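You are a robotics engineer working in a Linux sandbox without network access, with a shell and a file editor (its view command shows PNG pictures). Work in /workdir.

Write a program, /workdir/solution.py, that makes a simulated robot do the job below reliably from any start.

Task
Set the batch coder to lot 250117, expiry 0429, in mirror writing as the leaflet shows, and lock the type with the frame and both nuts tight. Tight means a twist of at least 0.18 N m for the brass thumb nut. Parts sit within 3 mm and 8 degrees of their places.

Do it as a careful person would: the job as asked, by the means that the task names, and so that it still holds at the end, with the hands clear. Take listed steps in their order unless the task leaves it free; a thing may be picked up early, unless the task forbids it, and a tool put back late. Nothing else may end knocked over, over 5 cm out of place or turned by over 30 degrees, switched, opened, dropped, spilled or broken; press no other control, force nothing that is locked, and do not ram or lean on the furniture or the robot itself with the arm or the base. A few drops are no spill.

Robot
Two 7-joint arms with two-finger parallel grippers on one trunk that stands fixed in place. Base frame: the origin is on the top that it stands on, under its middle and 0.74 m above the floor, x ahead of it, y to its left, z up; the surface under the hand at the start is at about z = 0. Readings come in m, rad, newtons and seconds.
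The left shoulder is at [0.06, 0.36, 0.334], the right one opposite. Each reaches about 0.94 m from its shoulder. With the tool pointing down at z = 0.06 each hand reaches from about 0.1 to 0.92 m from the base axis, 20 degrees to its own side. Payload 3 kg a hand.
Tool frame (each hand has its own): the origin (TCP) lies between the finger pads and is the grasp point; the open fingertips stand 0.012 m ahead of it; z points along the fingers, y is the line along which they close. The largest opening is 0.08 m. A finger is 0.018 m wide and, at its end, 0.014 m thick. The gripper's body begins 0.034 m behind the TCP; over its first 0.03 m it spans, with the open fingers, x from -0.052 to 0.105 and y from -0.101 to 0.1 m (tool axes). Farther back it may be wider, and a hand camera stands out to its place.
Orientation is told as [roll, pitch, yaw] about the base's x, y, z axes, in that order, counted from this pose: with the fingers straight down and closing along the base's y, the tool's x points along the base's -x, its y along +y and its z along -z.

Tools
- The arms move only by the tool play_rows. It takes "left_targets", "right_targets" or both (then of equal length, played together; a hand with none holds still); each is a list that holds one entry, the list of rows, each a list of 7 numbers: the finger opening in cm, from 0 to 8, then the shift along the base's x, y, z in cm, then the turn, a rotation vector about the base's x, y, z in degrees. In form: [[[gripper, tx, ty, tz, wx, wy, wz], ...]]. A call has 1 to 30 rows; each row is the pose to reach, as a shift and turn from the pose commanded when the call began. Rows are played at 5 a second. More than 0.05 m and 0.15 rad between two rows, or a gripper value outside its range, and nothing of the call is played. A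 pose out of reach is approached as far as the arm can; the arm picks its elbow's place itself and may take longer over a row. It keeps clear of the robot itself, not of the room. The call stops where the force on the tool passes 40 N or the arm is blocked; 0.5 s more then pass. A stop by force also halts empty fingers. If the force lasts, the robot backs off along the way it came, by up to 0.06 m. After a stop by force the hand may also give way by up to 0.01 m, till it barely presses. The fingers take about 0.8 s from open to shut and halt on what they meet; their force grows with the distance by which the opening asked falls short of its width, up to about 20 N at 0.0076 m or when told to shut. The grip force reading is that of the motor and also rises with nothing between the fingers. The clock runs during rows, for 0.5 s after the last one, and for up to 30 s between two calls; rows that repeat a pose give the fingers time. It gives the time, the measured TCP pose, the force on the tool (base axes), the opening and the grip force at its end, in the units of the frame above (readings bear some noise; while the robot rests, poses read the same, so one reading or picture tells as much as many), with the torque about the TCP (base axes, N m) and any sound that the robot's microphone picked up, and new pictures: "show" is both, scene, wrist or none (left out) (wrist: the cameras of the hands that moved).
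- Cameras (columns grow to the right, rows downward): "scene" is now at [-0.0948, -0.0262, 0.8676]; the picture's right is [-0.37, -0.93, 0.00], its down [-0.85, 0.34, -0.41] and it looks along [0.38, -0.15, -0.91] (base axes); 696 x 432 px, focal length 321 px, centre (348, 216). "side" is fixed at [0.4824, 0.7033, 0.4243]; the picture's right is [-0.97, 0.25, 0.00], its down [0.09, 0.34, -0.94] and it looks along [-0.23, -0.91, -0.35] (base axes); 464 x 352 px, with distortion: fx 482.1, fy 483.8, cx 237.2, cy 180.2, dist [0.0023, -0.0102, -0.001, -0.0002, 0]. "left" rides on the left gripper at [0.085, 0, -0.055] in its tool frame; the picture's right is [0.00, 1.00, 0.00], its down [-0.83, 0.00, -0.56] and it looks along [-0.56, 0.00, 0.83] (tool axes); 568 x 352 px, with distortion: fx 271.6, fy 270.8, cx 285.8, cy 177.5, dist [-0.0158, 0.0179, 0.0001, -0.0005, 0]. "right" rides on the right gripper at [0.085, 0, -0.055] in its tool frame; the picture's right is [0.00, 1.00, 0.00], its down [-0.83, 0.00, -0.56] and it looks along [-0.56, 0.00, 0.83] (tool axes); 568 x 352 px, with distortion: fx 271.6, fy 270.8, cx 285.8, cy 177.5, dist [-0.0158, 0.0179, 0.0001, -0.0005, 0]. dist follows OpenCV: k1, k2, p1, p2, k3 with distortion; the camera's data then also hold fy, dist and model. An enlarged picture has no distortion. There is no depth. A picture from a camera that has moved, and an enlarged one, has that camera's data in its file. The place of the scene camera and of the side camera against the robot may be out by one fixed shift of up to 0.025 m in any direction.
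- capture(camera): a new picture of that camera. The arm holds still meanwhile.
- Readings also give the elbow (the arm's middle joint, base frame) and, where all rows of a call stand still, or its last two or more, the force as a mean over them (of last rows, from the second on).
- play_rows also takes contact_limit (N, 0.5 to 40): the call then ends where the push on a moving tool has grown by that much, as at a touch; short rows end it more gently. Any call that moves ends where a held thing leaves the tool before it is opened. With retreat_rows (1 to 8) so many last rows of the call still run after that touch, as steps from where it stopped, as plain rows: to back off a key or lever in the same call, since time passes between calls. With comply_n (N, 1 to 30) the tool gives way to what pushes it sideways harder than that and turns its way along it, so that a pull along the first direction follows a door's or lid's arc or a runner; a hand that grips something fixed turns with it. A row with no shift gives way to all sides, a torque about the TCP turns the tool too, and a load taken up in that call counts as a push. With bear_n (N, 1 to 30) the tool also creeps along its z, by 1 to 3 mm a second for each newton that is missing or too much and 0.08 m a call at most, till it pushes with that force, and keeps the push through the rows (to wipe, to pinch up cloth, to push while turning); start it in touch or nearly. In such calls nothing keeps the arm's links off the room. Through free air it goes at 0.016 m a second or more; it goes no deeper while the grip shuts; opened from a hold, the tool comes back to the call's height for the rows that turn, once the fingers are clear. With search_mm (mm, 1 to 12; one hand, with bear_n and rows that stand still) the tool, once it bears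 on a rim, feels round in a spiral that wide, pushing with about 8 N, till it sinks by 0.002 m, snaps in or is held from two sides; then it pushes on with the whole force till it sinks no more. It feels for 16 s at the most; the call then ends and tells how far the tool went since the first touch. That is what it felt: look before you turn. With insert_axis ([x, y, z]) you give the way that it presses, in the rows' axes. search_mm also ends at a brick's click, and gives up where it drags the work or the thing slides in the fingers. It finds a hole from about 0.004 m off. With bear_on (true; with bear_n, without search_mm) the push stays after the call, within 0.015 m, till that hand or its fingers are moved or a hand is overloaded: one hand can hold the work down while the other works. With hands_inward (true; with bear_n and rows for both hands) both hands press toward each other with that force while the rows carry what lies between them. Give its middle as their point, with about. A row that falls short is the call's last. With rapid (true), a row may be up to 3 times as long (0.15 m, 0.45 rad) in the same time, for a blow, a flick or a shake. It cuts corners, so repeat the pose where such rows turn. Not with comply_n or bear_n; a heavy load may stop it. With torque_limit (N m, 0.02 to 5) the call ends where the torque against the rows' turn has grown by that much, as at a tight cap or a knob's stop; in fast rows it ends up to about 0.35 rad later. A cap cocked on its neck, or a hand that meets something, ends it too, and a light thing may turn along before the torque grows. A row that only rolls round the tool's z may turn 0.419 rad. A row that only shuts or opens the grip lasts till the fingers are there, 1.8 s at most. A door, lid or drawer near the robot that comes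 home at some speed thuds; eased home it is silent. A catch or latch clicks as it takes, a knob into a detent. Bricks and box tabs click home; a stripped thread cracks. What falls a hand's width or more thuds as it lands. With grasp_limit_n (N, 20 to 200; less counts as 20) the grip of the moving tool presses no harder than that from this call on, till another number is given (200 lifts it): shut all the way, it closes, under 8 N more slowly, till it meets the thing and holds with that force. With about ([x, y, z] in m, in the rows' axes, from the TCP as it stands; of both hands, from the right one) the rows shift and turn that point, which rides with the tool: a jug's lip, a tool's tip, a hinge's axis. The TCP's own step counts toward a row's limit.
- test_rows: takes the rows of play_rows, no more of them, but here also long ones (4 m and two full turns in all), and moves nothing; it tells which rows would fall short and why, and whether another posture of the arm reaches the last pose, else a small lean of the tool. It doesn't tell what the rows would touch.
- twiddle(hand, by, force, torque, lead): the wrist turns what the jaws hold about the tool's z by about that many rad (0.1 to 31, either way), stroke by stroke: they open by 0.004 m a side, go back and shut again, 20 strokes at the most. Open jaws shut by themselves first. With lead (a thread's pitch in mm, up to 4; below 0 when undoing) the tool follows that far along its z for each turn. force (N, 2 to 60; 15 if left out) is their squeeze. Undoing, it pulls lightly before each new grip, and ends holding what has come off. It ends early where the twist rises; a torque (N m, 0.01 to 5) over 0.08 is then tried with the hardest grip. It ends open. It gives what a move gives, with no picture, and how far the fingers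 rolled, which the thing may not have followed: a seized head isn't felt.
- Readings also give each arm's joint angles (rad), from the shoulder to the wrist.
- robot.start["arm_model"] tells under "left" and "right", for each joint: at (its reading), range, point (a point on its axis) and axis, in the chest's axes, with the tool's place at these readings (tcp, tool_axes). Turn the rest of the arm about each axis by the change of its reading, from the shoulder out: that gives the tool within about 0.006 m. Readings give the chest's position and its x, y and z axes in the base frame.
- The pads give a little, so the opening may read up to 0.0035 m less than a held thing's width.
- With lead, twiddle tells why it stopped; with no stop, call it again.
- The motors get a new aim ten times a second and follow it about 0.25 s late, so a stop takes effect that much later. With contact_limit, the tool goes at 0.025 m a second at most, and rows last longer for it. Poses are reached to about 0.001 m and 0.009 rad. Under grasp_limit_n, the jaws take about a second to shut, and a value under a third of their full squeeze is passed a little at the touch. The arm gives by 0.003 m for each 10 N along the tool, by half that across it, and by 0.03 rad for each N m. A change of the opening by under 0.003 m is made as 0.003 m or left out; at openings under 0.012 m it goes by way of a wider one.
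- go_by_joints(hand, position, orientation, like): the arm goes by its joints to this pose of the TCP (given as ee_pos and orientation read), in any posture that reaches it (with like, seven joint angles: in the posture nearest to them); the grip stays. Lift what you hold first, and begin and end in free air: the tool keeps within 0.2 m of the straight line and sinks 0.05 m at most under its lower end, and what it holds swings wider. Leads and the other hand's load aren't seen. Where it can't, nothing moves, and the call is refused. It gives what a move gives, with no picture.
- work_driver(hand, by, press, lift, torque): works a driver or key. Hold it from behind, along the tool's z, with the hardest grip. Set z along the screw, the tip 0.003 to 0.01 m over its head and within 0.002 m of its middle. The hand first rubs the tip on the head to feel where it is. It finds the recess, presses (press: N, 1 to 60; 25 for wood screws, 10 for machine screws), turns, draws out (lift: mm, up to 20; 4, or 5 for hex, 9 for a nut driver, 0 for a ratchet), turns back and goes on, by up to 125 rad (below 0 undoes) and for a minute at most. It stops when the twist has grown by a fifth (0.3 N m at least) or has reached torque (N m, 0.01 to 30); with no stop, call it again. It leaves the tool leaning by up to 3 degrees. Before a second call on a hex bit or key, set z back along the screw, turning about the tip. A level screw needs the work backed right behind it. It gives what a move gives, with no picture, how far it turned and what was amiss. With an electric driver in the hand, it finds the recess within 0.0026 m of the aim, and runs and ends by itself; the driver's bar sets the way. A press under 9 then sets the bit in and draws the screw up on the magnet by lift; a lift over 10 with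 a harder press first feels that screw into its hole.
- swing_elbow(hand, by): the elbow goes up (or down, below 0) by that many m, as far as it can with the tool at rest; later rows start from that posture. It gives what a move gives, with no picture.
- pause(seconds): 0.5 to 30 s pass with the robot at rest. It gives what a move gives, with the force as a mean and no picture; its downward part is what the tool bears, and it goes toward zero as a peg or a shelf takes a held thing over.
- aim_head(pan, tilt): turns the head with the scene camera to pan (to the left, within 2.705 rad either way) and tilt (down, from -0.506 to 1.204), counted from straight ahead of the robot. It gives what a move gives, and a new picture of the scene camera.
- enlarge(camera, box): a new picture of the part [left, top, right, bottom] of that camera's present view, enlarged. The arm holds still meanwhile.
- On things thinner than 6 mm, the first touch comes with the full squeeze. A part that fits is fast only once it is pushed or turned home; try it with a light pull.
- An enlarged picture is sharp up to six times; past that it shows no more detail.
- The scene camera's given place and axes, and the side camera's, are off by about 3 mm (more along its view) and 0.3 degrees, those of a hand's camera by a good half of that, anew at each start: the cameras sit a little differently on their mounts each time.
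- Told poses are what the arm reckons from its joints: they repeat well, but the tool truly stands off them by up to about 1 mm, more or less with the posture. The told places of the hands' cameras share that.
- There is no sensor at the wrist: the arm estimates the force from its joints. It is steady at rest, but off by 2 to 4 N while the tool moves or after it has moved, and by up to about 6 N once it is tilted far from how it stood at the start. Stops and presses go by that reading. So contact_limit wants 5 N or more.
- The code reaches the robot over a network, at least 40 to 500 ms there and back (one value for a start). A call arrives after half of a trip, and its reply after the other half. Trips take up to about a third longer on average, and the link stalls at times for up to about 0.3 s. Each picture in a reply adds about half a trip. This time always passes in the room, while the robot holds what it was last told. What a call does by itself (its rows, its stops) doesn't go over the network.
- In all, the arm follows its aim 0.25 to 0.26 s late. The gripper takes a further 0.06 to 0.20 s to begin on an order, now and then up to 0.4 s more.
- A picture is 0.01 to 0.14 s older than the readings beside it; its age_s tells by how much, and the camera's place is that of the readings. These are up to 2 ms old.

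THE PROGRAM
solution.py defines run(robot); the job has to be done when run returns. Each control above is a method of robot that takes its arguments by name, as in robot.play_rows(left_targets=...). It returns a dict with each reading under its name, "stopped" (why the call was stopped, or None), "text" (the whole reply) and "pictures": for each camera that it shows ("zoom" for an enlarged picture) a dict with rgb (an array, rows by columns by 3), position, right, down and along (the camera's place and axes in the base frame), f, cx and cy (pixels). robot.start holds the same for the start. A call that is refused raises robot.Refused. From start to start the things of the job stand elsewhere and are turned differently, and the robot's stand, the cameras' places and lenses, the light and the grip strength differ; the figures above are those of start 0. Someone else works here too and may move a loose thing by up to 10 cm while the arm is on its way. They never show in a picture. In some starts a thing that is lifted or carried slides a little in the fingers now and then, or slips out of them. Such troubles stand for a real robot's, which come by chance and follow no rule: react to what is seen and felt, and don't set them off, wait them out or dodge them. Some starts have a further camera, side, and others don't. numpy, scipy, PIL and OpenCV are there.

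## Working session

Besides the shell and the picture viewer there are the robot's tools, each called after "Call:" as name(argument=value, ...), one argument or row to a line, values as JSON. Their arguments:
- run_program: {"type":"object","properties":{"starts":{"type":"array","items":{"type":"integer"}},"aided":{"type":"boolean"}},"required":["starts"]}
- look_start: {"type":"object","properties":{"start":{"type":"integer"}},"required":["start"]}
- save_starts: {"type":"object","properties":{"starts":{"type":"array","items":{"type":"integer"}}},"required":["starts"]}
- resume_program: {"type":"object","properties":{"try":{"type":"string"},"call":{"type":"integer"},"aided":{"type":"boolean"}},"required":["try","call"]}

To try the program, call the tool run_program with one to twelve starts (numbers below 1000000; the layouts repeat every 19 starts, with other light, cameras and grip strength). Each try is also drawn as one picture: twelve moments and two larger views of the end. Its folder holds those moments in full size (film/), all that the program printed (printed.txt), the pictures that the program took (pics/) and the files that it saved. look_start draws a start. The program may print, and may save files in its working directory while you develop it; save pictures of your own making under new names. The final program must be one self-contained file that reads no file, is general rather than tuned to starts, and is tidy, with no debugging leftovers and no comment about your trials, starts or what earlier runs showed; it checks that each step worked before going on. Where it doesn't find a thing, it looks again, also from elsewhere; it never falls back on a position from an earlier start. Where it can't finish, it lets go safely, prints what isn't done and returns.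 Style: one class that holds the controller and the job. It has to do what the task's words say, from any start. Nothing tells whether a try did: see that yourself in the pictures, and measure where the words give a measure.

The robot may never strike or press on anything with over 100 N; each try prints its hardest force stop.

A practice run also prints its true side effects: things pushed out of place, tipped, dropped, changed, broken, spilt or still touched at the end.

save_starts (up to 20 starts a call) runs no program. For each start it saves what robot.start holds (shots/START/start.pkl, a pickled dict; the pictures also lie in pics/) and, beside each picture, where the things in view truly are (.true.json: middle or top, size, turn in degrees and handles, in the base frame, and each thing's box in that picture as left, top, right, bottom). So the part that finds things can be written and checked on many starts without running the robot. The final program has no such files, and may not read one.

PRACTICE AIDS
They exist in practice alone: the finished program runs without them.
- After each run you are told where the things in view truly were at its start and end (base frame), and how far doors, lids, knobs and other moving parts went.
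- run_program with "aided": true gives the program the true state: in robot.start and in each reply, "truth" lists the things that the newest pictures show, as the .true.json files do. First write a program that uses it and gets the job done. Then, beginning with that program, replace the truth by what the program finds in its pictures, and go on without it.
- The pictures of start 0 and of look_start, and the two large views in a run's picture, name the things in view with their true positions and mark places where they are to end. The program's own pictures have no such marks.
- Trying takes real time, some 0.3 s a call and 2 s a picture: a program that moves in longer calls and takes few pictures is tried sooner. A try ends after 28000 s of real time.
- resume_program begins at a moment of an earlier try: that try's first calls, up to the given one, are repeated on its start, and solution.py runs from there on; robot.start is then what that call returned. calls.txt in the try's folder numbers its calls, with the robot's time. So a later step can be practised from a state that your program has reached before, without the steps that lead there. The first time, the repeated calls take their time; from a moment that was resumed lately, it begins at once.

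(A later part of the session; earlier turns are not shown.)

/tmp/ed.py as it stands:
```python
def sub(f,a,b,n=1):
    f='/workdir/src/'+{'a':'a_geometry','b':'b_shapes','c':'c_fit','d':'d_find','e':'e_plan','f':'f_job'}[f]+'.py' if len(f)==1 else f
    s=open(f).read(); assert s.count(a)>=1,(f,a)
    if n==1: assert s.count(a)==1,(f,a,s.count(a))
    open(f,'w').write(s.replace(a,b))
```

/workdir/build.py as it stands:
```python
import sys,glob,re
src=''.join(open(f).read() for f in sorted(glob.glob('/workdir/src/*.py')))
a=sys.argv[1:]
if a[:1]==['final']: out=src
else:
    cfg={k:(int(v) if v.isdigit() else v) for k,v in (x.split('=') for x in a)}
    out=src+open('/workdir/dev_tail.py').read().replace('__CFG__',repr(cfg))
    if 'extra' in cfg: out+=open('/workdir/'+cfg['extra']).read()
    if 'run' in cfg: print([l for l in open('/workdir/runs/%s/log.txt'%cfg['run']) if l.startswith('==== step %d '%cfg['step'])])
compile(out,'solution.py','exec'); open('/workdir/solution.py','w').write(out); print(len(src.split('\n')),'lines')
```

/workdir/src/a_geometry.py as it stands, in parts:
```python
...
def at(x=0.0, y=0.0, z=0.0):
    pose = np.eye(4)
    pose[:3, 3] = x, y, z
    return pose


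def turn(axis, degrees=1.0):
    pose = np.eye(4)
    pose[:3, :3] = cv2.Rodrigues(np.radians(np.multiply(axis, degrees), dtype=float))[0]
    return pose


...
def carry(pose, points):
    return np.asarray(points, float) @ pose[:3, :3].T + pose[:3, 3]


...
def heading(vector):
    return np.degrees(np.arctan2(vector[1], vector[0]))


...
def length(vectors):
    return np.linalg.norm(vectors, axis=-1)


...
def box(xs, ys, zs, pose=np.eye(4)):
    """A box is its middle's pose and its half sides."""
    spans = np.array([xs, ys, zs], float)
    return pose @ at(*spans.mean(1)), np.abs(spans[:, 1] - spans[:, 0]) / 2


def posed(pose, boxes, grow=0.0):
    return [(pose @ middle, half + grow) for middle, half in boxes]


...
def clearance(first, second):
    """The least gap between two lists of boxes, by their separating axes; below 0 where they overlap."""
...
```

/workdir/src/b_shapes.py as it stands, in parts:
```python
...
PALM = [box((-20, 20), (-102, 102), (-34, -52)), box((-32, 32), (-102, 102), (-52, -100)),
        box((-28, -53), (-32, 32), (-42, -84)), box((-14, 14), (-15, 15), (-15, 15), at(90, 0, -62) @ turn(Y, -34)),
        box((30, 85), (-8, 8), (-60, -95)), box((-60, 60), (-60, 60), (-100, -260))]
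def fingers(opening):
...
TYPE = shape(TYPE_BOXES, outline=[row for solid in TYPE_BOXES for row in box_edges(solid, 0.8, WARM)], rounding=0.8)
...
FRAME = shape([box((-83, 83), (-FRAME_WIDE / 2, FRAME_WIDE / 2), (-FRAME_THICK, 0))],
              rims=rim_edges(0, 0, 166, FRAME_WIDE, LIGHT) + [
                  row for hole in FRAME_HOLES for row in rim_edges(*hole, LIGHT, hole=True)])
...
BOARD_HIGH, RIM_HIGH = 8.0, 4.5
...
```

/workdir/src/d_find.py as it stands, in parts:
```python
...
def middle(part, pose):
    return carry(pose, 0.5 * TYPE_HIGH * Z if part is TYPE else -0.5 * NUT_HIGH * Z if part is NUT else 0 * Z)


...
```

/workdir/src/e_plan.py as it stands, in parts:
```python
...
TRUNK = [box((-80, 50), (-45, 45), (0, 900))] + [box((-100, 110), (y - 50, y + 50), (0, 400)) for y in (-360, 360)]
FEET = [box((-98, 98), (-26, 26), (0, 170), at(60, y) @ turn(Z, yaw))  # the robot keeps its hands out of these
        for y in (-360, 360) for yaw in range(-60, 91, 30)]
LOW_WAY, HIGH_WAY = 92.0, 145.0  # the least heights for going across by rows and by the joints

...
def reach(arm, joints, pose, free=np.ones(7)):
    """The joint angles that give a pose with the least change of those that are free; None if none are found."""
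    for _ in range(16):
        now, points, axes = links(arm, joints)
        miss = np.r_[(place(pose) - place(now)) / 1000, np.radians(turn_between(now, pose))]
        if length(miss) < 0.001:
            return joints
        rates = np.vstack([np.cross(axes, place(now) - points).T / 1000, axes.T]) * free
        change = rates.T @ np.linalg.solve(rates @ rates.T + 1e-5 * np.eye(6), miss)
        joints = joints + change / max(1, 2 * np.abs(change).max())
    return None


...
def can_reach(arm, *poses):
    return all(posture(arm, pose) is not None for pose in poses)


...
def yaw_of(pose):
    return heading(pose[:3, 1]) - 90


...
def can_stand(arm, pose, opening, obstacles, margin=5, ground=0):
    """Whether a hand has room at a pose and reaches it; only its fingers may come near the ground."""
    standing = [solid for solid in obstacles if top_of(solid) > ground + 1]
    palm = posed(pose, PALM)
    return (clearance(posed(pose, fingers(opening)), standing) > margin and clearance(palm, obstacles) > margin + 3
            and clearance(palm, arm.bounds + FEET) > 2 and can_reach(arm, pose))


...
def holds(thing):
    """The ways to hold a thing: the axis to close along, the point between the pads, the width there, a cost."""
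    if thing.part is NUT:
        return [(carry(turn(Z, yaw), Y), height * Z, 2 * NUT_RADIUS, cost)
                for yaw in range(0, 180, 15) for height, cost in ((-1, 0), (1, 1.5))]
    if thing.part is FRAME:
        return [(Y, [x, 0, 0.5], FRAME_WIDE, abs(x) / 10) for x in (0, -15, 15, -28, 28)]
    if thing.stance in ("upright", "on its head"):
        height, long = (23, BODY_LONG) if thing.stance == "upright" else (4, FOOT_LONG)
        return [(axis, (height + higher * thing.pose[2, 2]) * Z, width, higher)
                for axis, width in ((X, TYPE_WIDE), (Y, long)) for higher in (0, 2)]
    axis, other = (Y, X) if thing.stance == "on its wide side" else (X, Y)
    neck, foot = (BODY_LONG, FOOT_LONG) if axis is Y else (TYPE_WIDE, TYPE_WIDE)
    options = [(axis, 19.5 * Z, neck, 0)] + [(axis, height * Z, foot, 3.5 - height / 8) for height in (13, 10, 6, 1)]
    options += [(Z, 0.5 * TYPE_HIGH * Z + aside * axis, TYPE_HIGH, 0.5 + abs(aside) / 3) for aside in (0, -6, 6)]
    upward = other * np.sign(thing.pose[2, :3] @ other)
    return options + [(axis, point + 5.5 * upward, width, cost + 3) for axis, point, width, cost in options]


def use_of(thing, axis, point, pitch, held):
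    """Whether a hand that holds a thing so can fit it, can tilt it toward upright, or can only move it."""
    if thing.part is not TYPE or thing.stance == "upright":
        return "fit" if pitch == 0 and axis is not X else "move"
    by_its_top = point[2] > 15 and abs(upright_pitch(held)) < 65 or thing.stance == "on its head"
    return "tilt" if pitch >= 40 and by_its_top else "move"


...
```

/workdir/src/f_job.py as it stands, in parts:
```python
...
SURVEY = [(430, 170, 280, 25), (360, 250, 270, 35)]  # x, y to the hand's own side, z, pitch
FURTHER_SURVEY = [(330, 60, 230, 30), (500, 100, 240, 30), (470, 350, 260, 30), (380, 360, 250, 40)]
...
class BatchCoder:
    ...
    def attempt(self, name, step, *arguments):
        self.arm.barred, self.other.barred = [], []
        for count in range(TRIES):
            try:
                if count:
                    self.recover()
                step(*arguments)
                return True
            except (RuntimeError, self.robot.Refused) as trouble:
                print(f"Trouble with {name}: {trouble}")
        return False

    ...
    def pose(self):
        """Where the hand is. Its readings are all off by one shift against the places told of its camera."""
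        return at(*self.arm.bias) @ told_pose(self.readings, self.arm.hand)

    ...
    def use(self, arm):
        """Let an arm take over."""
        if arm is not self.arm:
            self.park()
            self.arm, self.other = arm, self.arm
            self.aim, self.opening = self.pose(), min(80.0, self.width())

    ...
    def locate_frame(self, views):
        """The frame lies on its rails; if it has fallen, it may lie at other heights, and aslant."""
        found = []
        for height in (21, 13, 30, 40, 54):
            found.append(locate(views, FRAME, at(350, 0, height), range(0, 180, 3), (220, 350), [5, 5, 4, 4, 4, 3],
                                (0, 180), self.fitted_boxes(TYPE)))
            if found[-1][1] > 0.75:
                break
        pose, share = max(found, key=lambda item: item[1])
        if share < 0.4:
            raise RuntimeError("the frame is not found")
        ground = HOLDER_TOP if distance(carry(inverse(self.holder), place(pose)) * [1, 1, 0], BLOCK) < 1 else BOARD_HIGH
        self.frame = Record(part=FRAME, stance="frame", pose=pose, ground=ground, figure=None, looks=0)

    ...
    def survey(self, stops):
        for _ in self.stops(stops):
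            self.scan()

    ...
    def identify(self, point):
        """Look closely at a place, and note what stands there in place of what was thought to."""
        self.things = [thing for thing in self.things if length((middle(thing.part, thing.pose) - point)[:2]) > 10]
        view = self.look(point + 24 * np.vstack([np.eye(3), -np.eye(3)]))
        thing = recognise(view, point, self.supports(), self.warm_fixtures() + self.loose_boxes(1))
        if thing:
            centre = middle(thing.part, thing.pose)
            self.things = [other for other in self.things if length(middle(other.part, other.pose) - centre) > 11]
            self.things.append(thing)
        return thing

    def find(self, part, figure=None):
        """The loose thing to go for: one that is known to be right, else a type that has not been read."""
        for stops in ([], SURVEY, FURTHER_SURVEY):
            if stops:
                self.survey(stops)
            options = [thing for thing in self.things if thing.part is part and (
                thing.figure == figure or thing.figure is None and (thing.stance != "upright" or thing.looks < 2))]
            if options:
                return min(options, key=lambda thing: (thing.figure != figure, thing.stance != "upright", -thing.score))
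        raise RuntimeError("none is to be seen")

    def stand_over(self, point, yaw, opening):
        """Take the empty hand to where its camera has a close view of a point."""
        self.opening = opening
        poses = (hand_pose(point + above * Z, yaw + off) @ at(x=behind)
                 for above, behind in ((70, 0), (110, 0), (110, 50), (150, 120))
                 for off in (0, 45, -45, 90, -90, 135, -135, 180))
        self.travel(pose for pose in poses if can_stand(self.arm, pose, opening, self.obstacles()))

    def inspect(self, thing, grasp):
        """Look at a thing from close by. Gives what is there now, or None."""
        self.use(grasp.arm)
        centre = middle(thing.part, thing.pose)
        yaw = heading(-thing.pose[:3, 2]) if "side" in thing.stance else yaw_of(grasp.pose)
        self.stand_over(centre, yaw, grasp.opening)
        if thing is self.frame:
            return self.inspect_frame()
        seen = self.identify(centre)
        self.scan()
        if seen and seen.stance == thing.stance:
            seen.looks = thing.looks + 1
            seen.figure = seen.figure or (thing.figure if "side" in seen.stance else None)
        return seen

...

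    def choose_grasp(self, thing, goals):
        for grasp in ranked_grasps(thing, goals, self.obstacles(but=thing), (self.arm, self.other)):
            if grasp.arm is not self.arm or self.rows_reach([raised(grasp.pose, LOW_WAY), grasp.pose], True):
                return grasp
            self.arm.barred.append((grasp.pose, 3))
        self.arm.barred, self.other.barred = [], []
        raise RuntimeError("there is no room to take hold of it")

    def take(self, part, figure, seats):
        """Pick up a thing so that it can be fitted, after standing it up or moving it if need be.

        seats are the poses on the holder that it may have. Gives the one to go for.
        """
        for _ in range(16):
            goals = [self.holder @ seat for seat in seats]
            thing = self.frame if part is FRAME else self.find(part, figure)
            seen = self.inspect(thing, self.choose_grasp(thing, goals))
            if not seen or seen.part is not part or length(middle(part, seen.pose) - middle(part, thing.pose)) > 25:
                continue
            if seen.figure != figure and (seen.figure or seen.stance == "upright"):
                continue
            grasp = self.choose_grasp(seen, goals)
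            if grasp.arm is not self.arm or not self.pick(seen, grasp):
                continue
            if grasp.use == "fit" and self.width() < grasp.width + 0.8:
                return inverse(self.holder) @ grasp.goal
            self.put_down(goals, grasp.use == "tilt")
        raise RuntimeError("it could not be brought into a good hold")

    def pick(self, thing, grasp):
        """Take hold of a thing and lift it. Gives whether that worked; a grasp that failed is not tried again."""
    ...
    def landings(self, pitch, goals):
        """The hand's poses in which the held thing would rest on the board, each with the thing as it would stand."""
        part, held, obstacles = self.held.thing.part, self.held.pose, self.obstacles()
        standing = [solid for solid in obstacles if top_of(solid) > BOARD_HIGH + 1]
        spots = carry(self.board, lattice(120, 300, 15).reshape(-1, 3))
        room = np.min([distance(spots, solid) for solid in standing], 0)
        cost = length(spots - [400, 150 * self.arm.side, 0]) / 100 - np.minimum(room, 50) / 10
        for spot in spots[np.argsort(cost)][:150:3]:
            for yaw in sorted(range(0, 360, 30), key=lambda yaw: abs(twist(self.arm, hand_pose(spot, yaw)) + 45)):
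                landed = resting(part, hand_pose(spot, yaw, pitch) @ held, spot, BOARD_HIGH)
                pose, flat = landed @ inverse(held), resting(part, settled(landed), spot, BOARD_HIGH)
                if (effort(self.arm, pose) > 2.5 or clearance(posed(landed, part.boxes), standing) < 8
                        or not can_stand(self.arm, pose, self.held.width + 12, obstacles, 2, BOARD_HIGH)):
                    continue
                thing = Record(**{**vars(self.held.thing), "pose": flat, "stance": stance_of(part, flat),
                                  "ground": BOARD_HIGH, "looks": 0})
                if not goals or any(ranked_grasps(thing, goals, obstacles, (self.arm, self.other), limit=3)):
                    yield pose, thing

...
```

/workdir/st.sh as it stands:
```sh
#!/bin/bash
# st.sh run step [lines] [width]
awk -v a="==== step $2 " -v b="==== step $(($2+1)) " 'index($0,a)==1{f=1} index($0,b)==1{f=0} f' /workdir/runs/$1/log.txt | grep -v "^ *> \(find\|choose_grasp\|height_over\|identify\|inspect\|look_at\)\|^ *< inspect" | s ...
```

```bash
cd /workdir && cat /tmp/t_plan.py && python3 - <<'E'
exec(open('/tmp/ed.py').read())
sub('e','''FEET = [box((-98, 98), (-26, 26), (0, 170), at(60, y) @ turn(Z, yaw))  # the robot keeps its hands out of these
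        for y in (-360, 360) for yaw in range(-60, 91, 30)]
''','''HAND_SPOTS = [(0, 0, 0), (6, 0, -53), (102, 0, -79), (0, 72, -66), (0, -72, -66)]
HAND_BERTHS = [116, 158, 118, 134, 134]  # the robot keeps those spots of a hand so far from the columns of its arms
''')
sub('e','''    palm = posed(pose, PALM)
    return (clearance(posed(pose, fingers(opening)), standing) > margin and clearance(palm, obstacles) > margin + 3
            and clearance(palm, arm.bounds + FEET) > 2 and can_reach(arm, pose))
''','''    palm, columns = posed(pose, PALM), arm.points[0, :2] * [[[1, 1]], [[1, -1]]]
    return ((length(carry(pose, HAND_SPOTS)[:, :2] - columns) > HAND_BERTHS).all()
            and clearance(posed(pose, fingers(opening)), standing) > margin and clearance(palm, obstacles) > margin + 3
            and clearance(palm, arm.bounds) > 2 and can_reach(arm, pose))
''')
sub('e','''        return [(axis, (height + higher * thing.pose[2, 2]) * Z, width, higher)
                for axis, width in ((X, TYPE_WIDE), (Y, long)) for higher in (0, 2)]
''','''        return [(axis, (height + higher * thing.pose[2, 2]) * Z + aside * np.cross(axis, Z), width, higher + abs(aside))
                for axis, width in ((X, TYPE_WIDE), (Y, long)) for higher in (0, 2) for aside in (0, -5, 5)]
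''')
sub('e','''    return options + [(axis, point + 5.5 * upward, width, cost + 3) for axis, point, width, cost in options]
''','''    return [(axis, point + higher * upward, width, cost + extra)
            for axis, point, width, cost in options for higher, extra in ((0, 0), (5.5, 3), (8.5, 7))]
''')
sub('e','''        return "fit" if pitch == 0 and axis is not X else "move"
''','''        return "fit" if pitch == 0 and axis is not X and (thing.part is FRAME or point[0] == 0) else "move"
''')
E
grep -n "FEET" /tmp/t_plan.py /tmp/t_order.py
```

```text
import sys,time; sys.path.insert(0,'/workdir')
from devlib import *
LY=pickle.load(open('/tmp/lying.pkl','rb'))
def layout(s,rng):
    st=pickle.load(open(f'/workdir/shots/{s}/start.pkl','rb')); seen={}
    for f in sorted(glob.glob(f'/workdir/shots/{s}/pics/*.true.json')):
        for t in json.load(open(f))['things']: seen[(t['name'],tuple(t['centre']))]=t
    T=list(seen.values()); g=lambda n:[t for t in T if t['name'].startswith(n)]
    job=BatchCoder.__new__(BatchCoder); job.things=[]; job.fitted=[]
    h=g('blue')[0]; f=g('lockin')[0]; l=g('coder l')[0]
    job.holder=truth_pose(h,32); fp=truth_pose(f,21); job.frame=Record(part=FRAME,stance='frame',pose=fp,ground=8,figure=None,looks=0)
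    job.board=at(place(fp)[0]-85,place(fp)[1],12.5); job.leaflet=at(l['centre'][0]*1000-99,l['centre'][1]*1000,0)
    for t in g('figure')+g('brass'):
        c=np.array(t['centre'])*1000; nut=t['name'].startswith('brass')
        stance='nut' if nut else 'upright' if t['tilt']<20 else 'on its wide side' if t['tilt']<94 else 'on its narrow side'
        part,tilt,_=STANCES[stance]; ground=8 if c[2]>(12 if stance!='upright' else 17) else 0
        pose=resting(part,turn(Z,t['yaw']+(rng.uniform(0,360) if rng else 0))@tilt,c,ground)
        key=(s,*np.rint(c[:2]).astype(int).tolist())
        if key in LY and not rng: stance,pose=LY[key]; pose=resting(part,pose,c,ground)
        job.things.append(Record(part=part,stance=stance,pose=pose,ground=ground,figure=None if nut else str('zero one two three four five six seven eight nine'.split().index(t['name'].split()[1])),score=1,looks=0))
    job.arms={h:arm_of(st,h) for h in SIDES}
    job.arm,job.other=job.arms.values()
    for a in job.arms.values(): a.bounds=bounds(max(530,590+job.board[1,3]),590-job.board[1,3])
    return job
if __name__=='__main__':
  rng=np.random.default_rng(int(sys.argv[1])) if len(sys.argv)>1 else None
  for s in range(19):
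    job=layout(s,rng); out=[]; t0=time.time(); obst=lambda but:([TABLE]+posed(job.board,[BOARD,*RAILS,*TRAYS.boxes])+posed(job.leaflet,LEAFLET.boxes,1.5)+job.holder_boxes()+job.loose_boxes(but=but)+(job.frame_boxes() if but is not job.frame else []))
    for k,t in enumerate(job.things+[job.frame]):
        goals=[job.holder@POCKETS[k%10].pose] if t.part is TYPE else [job.holder@at(z=6)] if t.part is FRAME else [job.holder@at(69,0,17)@turn(Z,y) for y in range(0,360,30)]
        g=next(ranked_grasps(t,goals,obst(t),list(job.arms.values())),None)
        c=middle(t.part,t.pose)
        if g is None: out.append('NONE %s(%d,%d)'%(t.stance[-9:],*c[:2]))
        elif g.use=='move' or g.cost>6: out.append('%s %s(%d,%d) %s p%d c%.1f'%(g.use,t.stance[-9:],*c[:2],g.arm.hand[0],upright_pitch(inverse(g.pose)),g.cost))
    print(s,'%.1fs'%(time.time()-t0),'; '.join(out))
    for arm in job.arms.values():
        for x,y,z,pitch in SURVEY+FURTHER_SURVEY+[(*PARKING[0],0),(400,170,250,0)]:
            if not can_reach(arm,hand_pose((x,y*arm.side,z),pitch=pitch)): print('   unreachable stop',arm.hand,x,y)
    for x in (-69,69):
        w=[(float(round(c,1)),a.hand[0],int(y[0])) for c,a,y in job.stroke_ways(np.array([x,0,0]))]
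        if min(w)[0]>1.5: print('   strokes',x,w)
/tmp/t_order.py:17:    if not G or G[0].cost>=9 or G[0].margin<1: out.append('\n    %s %s (%d,%d) top%d: '%(fig,t.stance,*middle(t.part,t.pose)[:2],heading(t.pose[:3,2]))+'; '.join('%s %s y%d p%d c%.1f m%d w%d f%d'%(g.use,g.arm.hand[0],yaw_of(g.pose)%360,round(upright_pitch(inverse(g.pose))),g.cost,g.margin,g.width,clearance(posed(g.pose,PALM),FEET)) for g in G))
```

```bash
cd /workdir && python3 - <<'E'
exec(open('/tmp/ed.py').read())
sub('e','''(thing.part is FRAME or point[0] == 0)''','''(thing.part is not TYPE or point[0] == 0)''')
sub('f','''    def find(self, part, figure=None):
        """The loose thing to go for: one that is known to be right, else a type that has not been read."""
        for stops in ([], SURVEY, FURTHER_SURVEY):
            if stops:
                self.survey(stops)
            options = [thing for thing in self.things if thing.part is part and (
                thing.figure == figure or thing.figure is None and (thing.stance != "upright" or thing.looks < 2))]
            if options:
                return min(options, key=lambda thing: (thing.figure != figure, thing.stance != "upright", -thing.score))
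        raise RuntimeError("none is to be seen")
''','''    def candidates(self, part, figure):
        """The loose things to go for: first those that are known to be right, then types that have not been read."""
        options = [thing for thing in self.things + [self.frame] if thing.part is part and (
            thing.figure == figure or thing.figure is None and (thing.stance != "upright" or thing.looks < 2))]
        return sorted(options, key=lambda thing: (thing.figure != figure, thing.stance != "upright", -thing.score))

    def find(self, part, figure, goals):
        """A thing to go for and a grasp for it. One that has only been seen from afar may still lack a grasp."""
        for stops in ([], SURVEY, FURTHER_SURVEY):
            if stops:
                self.survey(stops)
            for thing in self.candidates(part, figure):
                if (grasp := self.choose_grasp(thing, goals)) or not thing.looks:
                    return thing, grasp
        self.arm.barred, self.other.barred = [], []
        raise RuntimeError("none is to be seen that the hands can get at")
''')
sub('f','''                 for above, behind in ((70, 0), (110, 0), (110, 50), (150, 120))
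''','''                 for above, behind in ((70, 0), (110, 0), (110, 50), (150, 120), (220, 190), (260, 250))
''')
sub('f','''        self.use(grasp.arm)
        centre = middle(thing.part, thing.pose)
        yaw = heading(-thing.pose[:3, 2]) if "side" in thing.stance else yaw_of(grasp.pose)
        self.stand_over(centre, yaw, grasp.opening)
        if thing is self.frame:
''','''        centre = middle(thing.part, thing.pose)
        self.use(grasp.arm if grasp else self.arm)
        yaw = heading(-thing.pose[:3, 2]) if "side" in thing.stance else yaw_of(grasp.pose) if grasp else 0
        thing.looks += 1
        self.stand_over(centre, yaw, grasp.opening if grasp else 80.0)
        if thing is self.frame:
''')
sub('f','''            seen.looks = thing.looks + 1
''','''            seen.looks = thing.looks
''')
sub('f','''    def choose_grasp(self, thing, goals):
        for grasp''','''    def choose_grasp(self, thing, goals):
        """The best grasp for a thing, or None. The robot has the last word on what the working arm reaches."""
        for grasp''')
sub('f','''        self.arm.barred, self.other.barred = [], []
        raise RuntimeError("there is no room to take hold of it")
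''','''        return None
''')
sub('f','''            thing = self.frame if part is FRAME else self.find(part, figure)
            seen = self.inspect(thing, self.choose_grasp(thing, goals))
''','''            thing, grasp = self.find(part, figure, goals)
            seen = self.inspect(thing, grasp)
''')
sub('f','''            if grasp.arm is not self.arm or not self.pick(seen, grasp):''','''            if not grasp or grasp.arm is not self.arm or not self.pick(seen, grasp):''')
sub('f','''stance="frame", pose=pose, ground=ground, figure=None, looks=0)''','''stance="frame", pose=pose, ground=ground, figure=None, score=share, looks=0)''')
sub('f','''                                  "ground": BOARD_HIGH, "looks": 0})''','''                                  "ground": BOARD_HIGH, "score": 2.0, "looks": 0})''')
sub('/tmp/t_order.py',''' f%d'%''',''''%''')
sub('/tmp/t_order.py',''',clearance(posed(g.pose,PALM),FEET))''',''')''')
E
time python3 /tmp/t_order.py
```

```text
0 
    9 on its wide side (188,-282) top95: move l y196 p-20 c18.2 m1 w25; move l y196 p-24 c18.4 m1 w25; move l y185 p0 c19.9 m1 w25; move l y5 p40 c22.3 m1 w25
1 
    5 on its wide side (287,-269) top-131: tilt l y239 p40 c9.3 m1 w17; move l y250 p0 c11.0 m3 w17; move l y250 p-20 c11.2 m3 w17; move l y228 p0 c13.3 m1 w17 
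    1 upright (177,357) top0: move r y334 p54 c12.7 m3 w17; move l y334 p58 c16.5 m1 w17; move r y334 p58 c16.9 m1 w17; move l y334 p54 c17.4 m3 w17 
    1 on its wide side (463,235) top0: move l y179 p30 c13.2 m1 w22; move r y179 p30 c14.0 m1 w22; move l y359 p-20 c14.5 m1 w22; move r y359 p-20 c16.3 m1 w22 
    0 on its wide side (464,102) top1: move l y1 p-20 c13.7 m1 w22; move l y181 p30 c14.4 m1 w22; move r y1 p-20 c14.7 m1 w22; move r y181 p30 c15.3 m1 w22
2
3
4 
    2 upright (211,295) top0: move r y164 p0 c9.3 m3 w13; move r y164 p-20 c10.2 m3 w13; move r y164 p-24 c10.4 m3 w13; move r y164 p-28 c10.6 m3 w13
5
6 
    0 on its wide side (514,67) top4: move l y4 p-20 c14.1 m1 w22; move l y184 p30 c14.4 m1 w22; move r y4 p-20 c14.8 m1 w22; move r y184 p30 c15.1 m1 w22
7 
    2 upright (211,325) top0: move r y109 p-32 c10.1 m3 w17; move r y189 p0 c11.4 m3 w13; move r y120 p-20 c11.4 m3 w17; move r y120 p-24 c11.4 m3 w17
8
9 
    4 on its narrow side (516,-169) top1: move r y181 p30 c12.3 m1 w13; move r y1 p-20 c12.7 m3 w13; move l y181 p30 c12.8 m1 w13; move l y1 p-20 c13.2 m3 w13 
    9 on its wide side (187,-335) top-177: move l y182 p-24 c15.0 m1 w22; move l y182 p-28 c22.2 m1 w22; move l y182 p-20 c29.6 m-1 w22; move l y2 p46 c30.7 m-1 w22
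10
11
12
13 
    2 upright (227,354) top0: fit r y148 p0 c9.7 m1 w17; fit r y159 p0 c11.1 m1 w17; move l y48 p46 c11.7 m3 w13; move r y126 p-20 c12.1 m3 w17
14
15
16 
    7 upright (217,-380) top0: move l y150 p0 c10.8 m3 w13; move r y331 p54 c11.7 m3 w13; move r y331 p46 c11.8 m3 w13; move l y162 p0 c12.2 m3 w13 
    9 on its wide side (183,-191) top138: move l y160 p0 c11.5 m1 w17; move l y340 p0 c11.5 m1 w17; move l y149 p0 c13.2 m1 w17; move l y329 p0 c13.2 m1 w17
17 
    1 upright (243,355) top0: move l y346 p46 c10.3 m3 w17; move l y346 p40 c10.4 m3 w17; fit r y166 p0 c10.5 m3 w17; move r y346 p20 c11.6 m3 w17
18
real	1m3.035s
user	1m3.036s
sys	0m0.084s
```

```bash
cd /workdir && python3 build.py && nproc
```

```text
1579 lines
2
```

Call:
run_program(
  starts=[20,28],
)

```text
start 20: the program ran to its end; ended at 2226 s after 1274 calls; force stops 0; side effects: none; picture: runs/034_start20/film.png
truly, at the start (base frame, m): blue type holder middle [0.27, 0.08, 0.029], turned -90.0 degrees; figure zero type middle [0.351, 0.388, 0.021], turned 101.0 degrees; figure zero type middle [0.464, 0.103, 0.007], turned 5.0 degrees; figure one type middle [0.463, 0.235, 0.007], turned 177.0 degrees; figure one type middle [0.177, 0.357, 0.021], turned -26.0 degrees; figure two type middle [0.187, 0.18, 0.021], turned 87.0 degrees; figure two type middle [0.16, 0.13, 0.021], turned -82.0 degrees; figure four type middle [0.377, -0.045, 0.021], turned -72.0 degrees; figure five type middle [0.287, -0.269, 0.007], turned 41.0 degrees; figure seven type middle [0.183, 0.021, 0.021], turned -94.0 degrees; figure nine type middle [0.159, -0.07, 0.021], turned 113.0 degrees; locking frame middle [0.385, 0.08, 0.019], turned -90.0 degrees; brass thumb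 nut middle [0.359, 0.227, 0.014], turned 138.0 degrees; brass thumb nut middle [0.408, 0.193, 0.014], turned 86.0 degrees; coder leaflet middle [0.575, 0.08, 0.133], turned -90.0 degrees; figure three type middle [0.295, -0.089, 0.021], turned -88.0 degrees
truly, at the end (base frame, m): blue type holder middle [0.27, 0.08, 0.029], turned -90.0 degrees; figure zero type middle [0.286, 0.071, 0.037], turned 90.0 degrees; figure zero type middle [0.407, -0.145, 0.015], turned 180.0 degrees; figure one type middle [0.463, 0.235, 0.007], turned 177.0 degrees; figure one type middle [0.177, 0.357, 0.021], turned -26.0 degrees; figure two type middle [0.286, 0.037, 0.037], turned -89.0 degrees; figure two type middle [0.16, 0.13, 0.021], turned -82.0 degrees; figure four type middle [0.377, -0.045, 0.021], turned -72.0 degrees; figure five type middle [0.286, 0.054, 0.037], turned -90.0 degrees; figure seven type middle [0.183, 0.021, 0.021], turned -94.0 degrees; figure nine type middle [0.159, -0.07, 0.021], turned 113.0 degrees; locking frame middle [0.385, 0.08, 0.019], turned -90.0 degrees; brass thumb nut middle [0.359, 0.227, 0.014], turned 138.0 degrees; brass thumb nut middle [0.408, 0.193, 0.014], turned 86.0 degrees
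Trouble with type 4, a 1: it could not be brought into a good hold
Trouble with type 4, a 1: it could not be brought into a good hold
Trouble with type 4, a 1: it could not be brought into a good hold
Trouble with type 4, a 1: it could not be brought into a good hold
Trouble with type 4, a 1: it could not be brought into a good hold
Trouble with type 4, a 1: it could not be brought into a good hold
Not done: type 4, a 1; type 5, a 1; type 6, a 7; type 7, a 0; type 8, a 4; type 9, a 2; type 10, a 9; the frame; nut 1; nut 2

start 28: the program ran to its end; ended at 972 s after 805 calls; force stops 0; side effects: none; picture: runs/034_start28/film.png
truly, at the start (base frame, m): blue type holder middle [0.32, -0.12, 0.029], turned -90.0 degrees; figure zero type middle [0.465, 0.111, 0.021], turned -10.0 degrees; figure zero type middle [0.498, -0.005, 0.021], turned -60.0 degrees; figure one type middle [0.444, -0.233, 0.021], turned -5.0 degrees; figure one type middle [0.29, 0.231, 0.007], turned -144.0 degrees; figure two type middle [0.212, 0.116, 0.021], turned 13.0 degrees; figure two type middle [0.205, 0.18, 0.021], turned -76.0 degrees; figure four type middle [0.516, -0.169, 0.01], turned -88.0 degrees; figure five type middle [0.46, -0.352, 0.021], turned -84.0 degrees; figure seven type middle [0.255, -0.244, 0.021], turned 95.0 degrees; figure nine type middle [0.187, -0.335, 0.007], turned -1.0 degrees; locking frame middle [0.435, -0.12, 0.019], turned -90.0 degrees; brass thumb nut middle [0.368, 0.062, 0.014], turned 115.0 degrees; brass thumb nut middle [0.412, -0.3, 0.014], turned -166.0 degrees; coder leaflet middle [0.625, -0.12, 0.133], turned -90.0 degrees; figure three type middle [0.345, -0.289, 0.021], turned -88.0 degrees
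truly, at the end (base frame, m): blue type holder middle [0.32, -0.12, 0.029], turned -90.0 degrees; figure zero type middle [0.304, -0.145, 0.037], turned 89.0 degrees; figure zero type middle [0.336, -0.128, 0.037], turned 90.0 degrees; figure one type middle [0.336, -0.112, 0.037], turned -90.0 degrees; figure one type middle [0.336, -0.095, 0.037], turned -90.0 degrees; figure two type middle [0.304, -0.112, 0.037], turned -90.0 degrees; figure two type middle [0.336, -0.163, 0.037], turned -90.0 degrees; figure four type middle [0.304, -0.128, 0.037], turned -90.0 degrees; figure five type middle [0.336, -0.146, 0.037], turned -90.0 degrees; figure seven type middle [0.336, -0.077, 0.037], turned -90.0 degrees; figure nine type middle [0.187, -0.335, 0.007], turned -1.0 degrees; locking frame middle [0.435, -0.12, 0.019], turned -90.0 degrees; brass thumb nut middle [0.368, 0.062, 0.014], turned 115.0 degrees; brass thumb nut middle [0.412, -0.3, 0.014], turned -166.0 degrees
Trouble with type 10, a 9: none is to be seen that the hands can get at
Trouble with type 10, a 9: the arm fell short
Trouble with type 10, a 9: none is to be seen that the hands can get at
Trouble with type 10, a 9: none is to be seen that the hands can get at
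Trouble with type 10, a 9: none is to be seen that the hands can get at
Trouble with type 10, a 9: none is to be seen that the hands can get at
Not done: type 10, a 9; the frame; nut 1; nut 2
```

```bash
cd /workdir; grep -n "====" runs/034_start20/log.txt; ./st.sh 034_start20 5 1,110p 190
```

```text
1:==== step 1 finding the holder and the frame after call 0 cpu 0 15:53:40
85:==== step 2 type 1, a 2 after call 72 cpu 6 15:55:58
123:==== step 3 type 2, a 5 after call 98 cpu 8 15:57:15
249:==== step 4 type 3, a 0 after call 190 cpu 17 16:01:16
285:==== step 5 type 4, a 1 after call 214 cpu 18 16:02:25
1844:==== step 6 clearing the hands after call 1257 cpu 157 16:39:22sed: -e expression #1, char 7: extra characters after command
```

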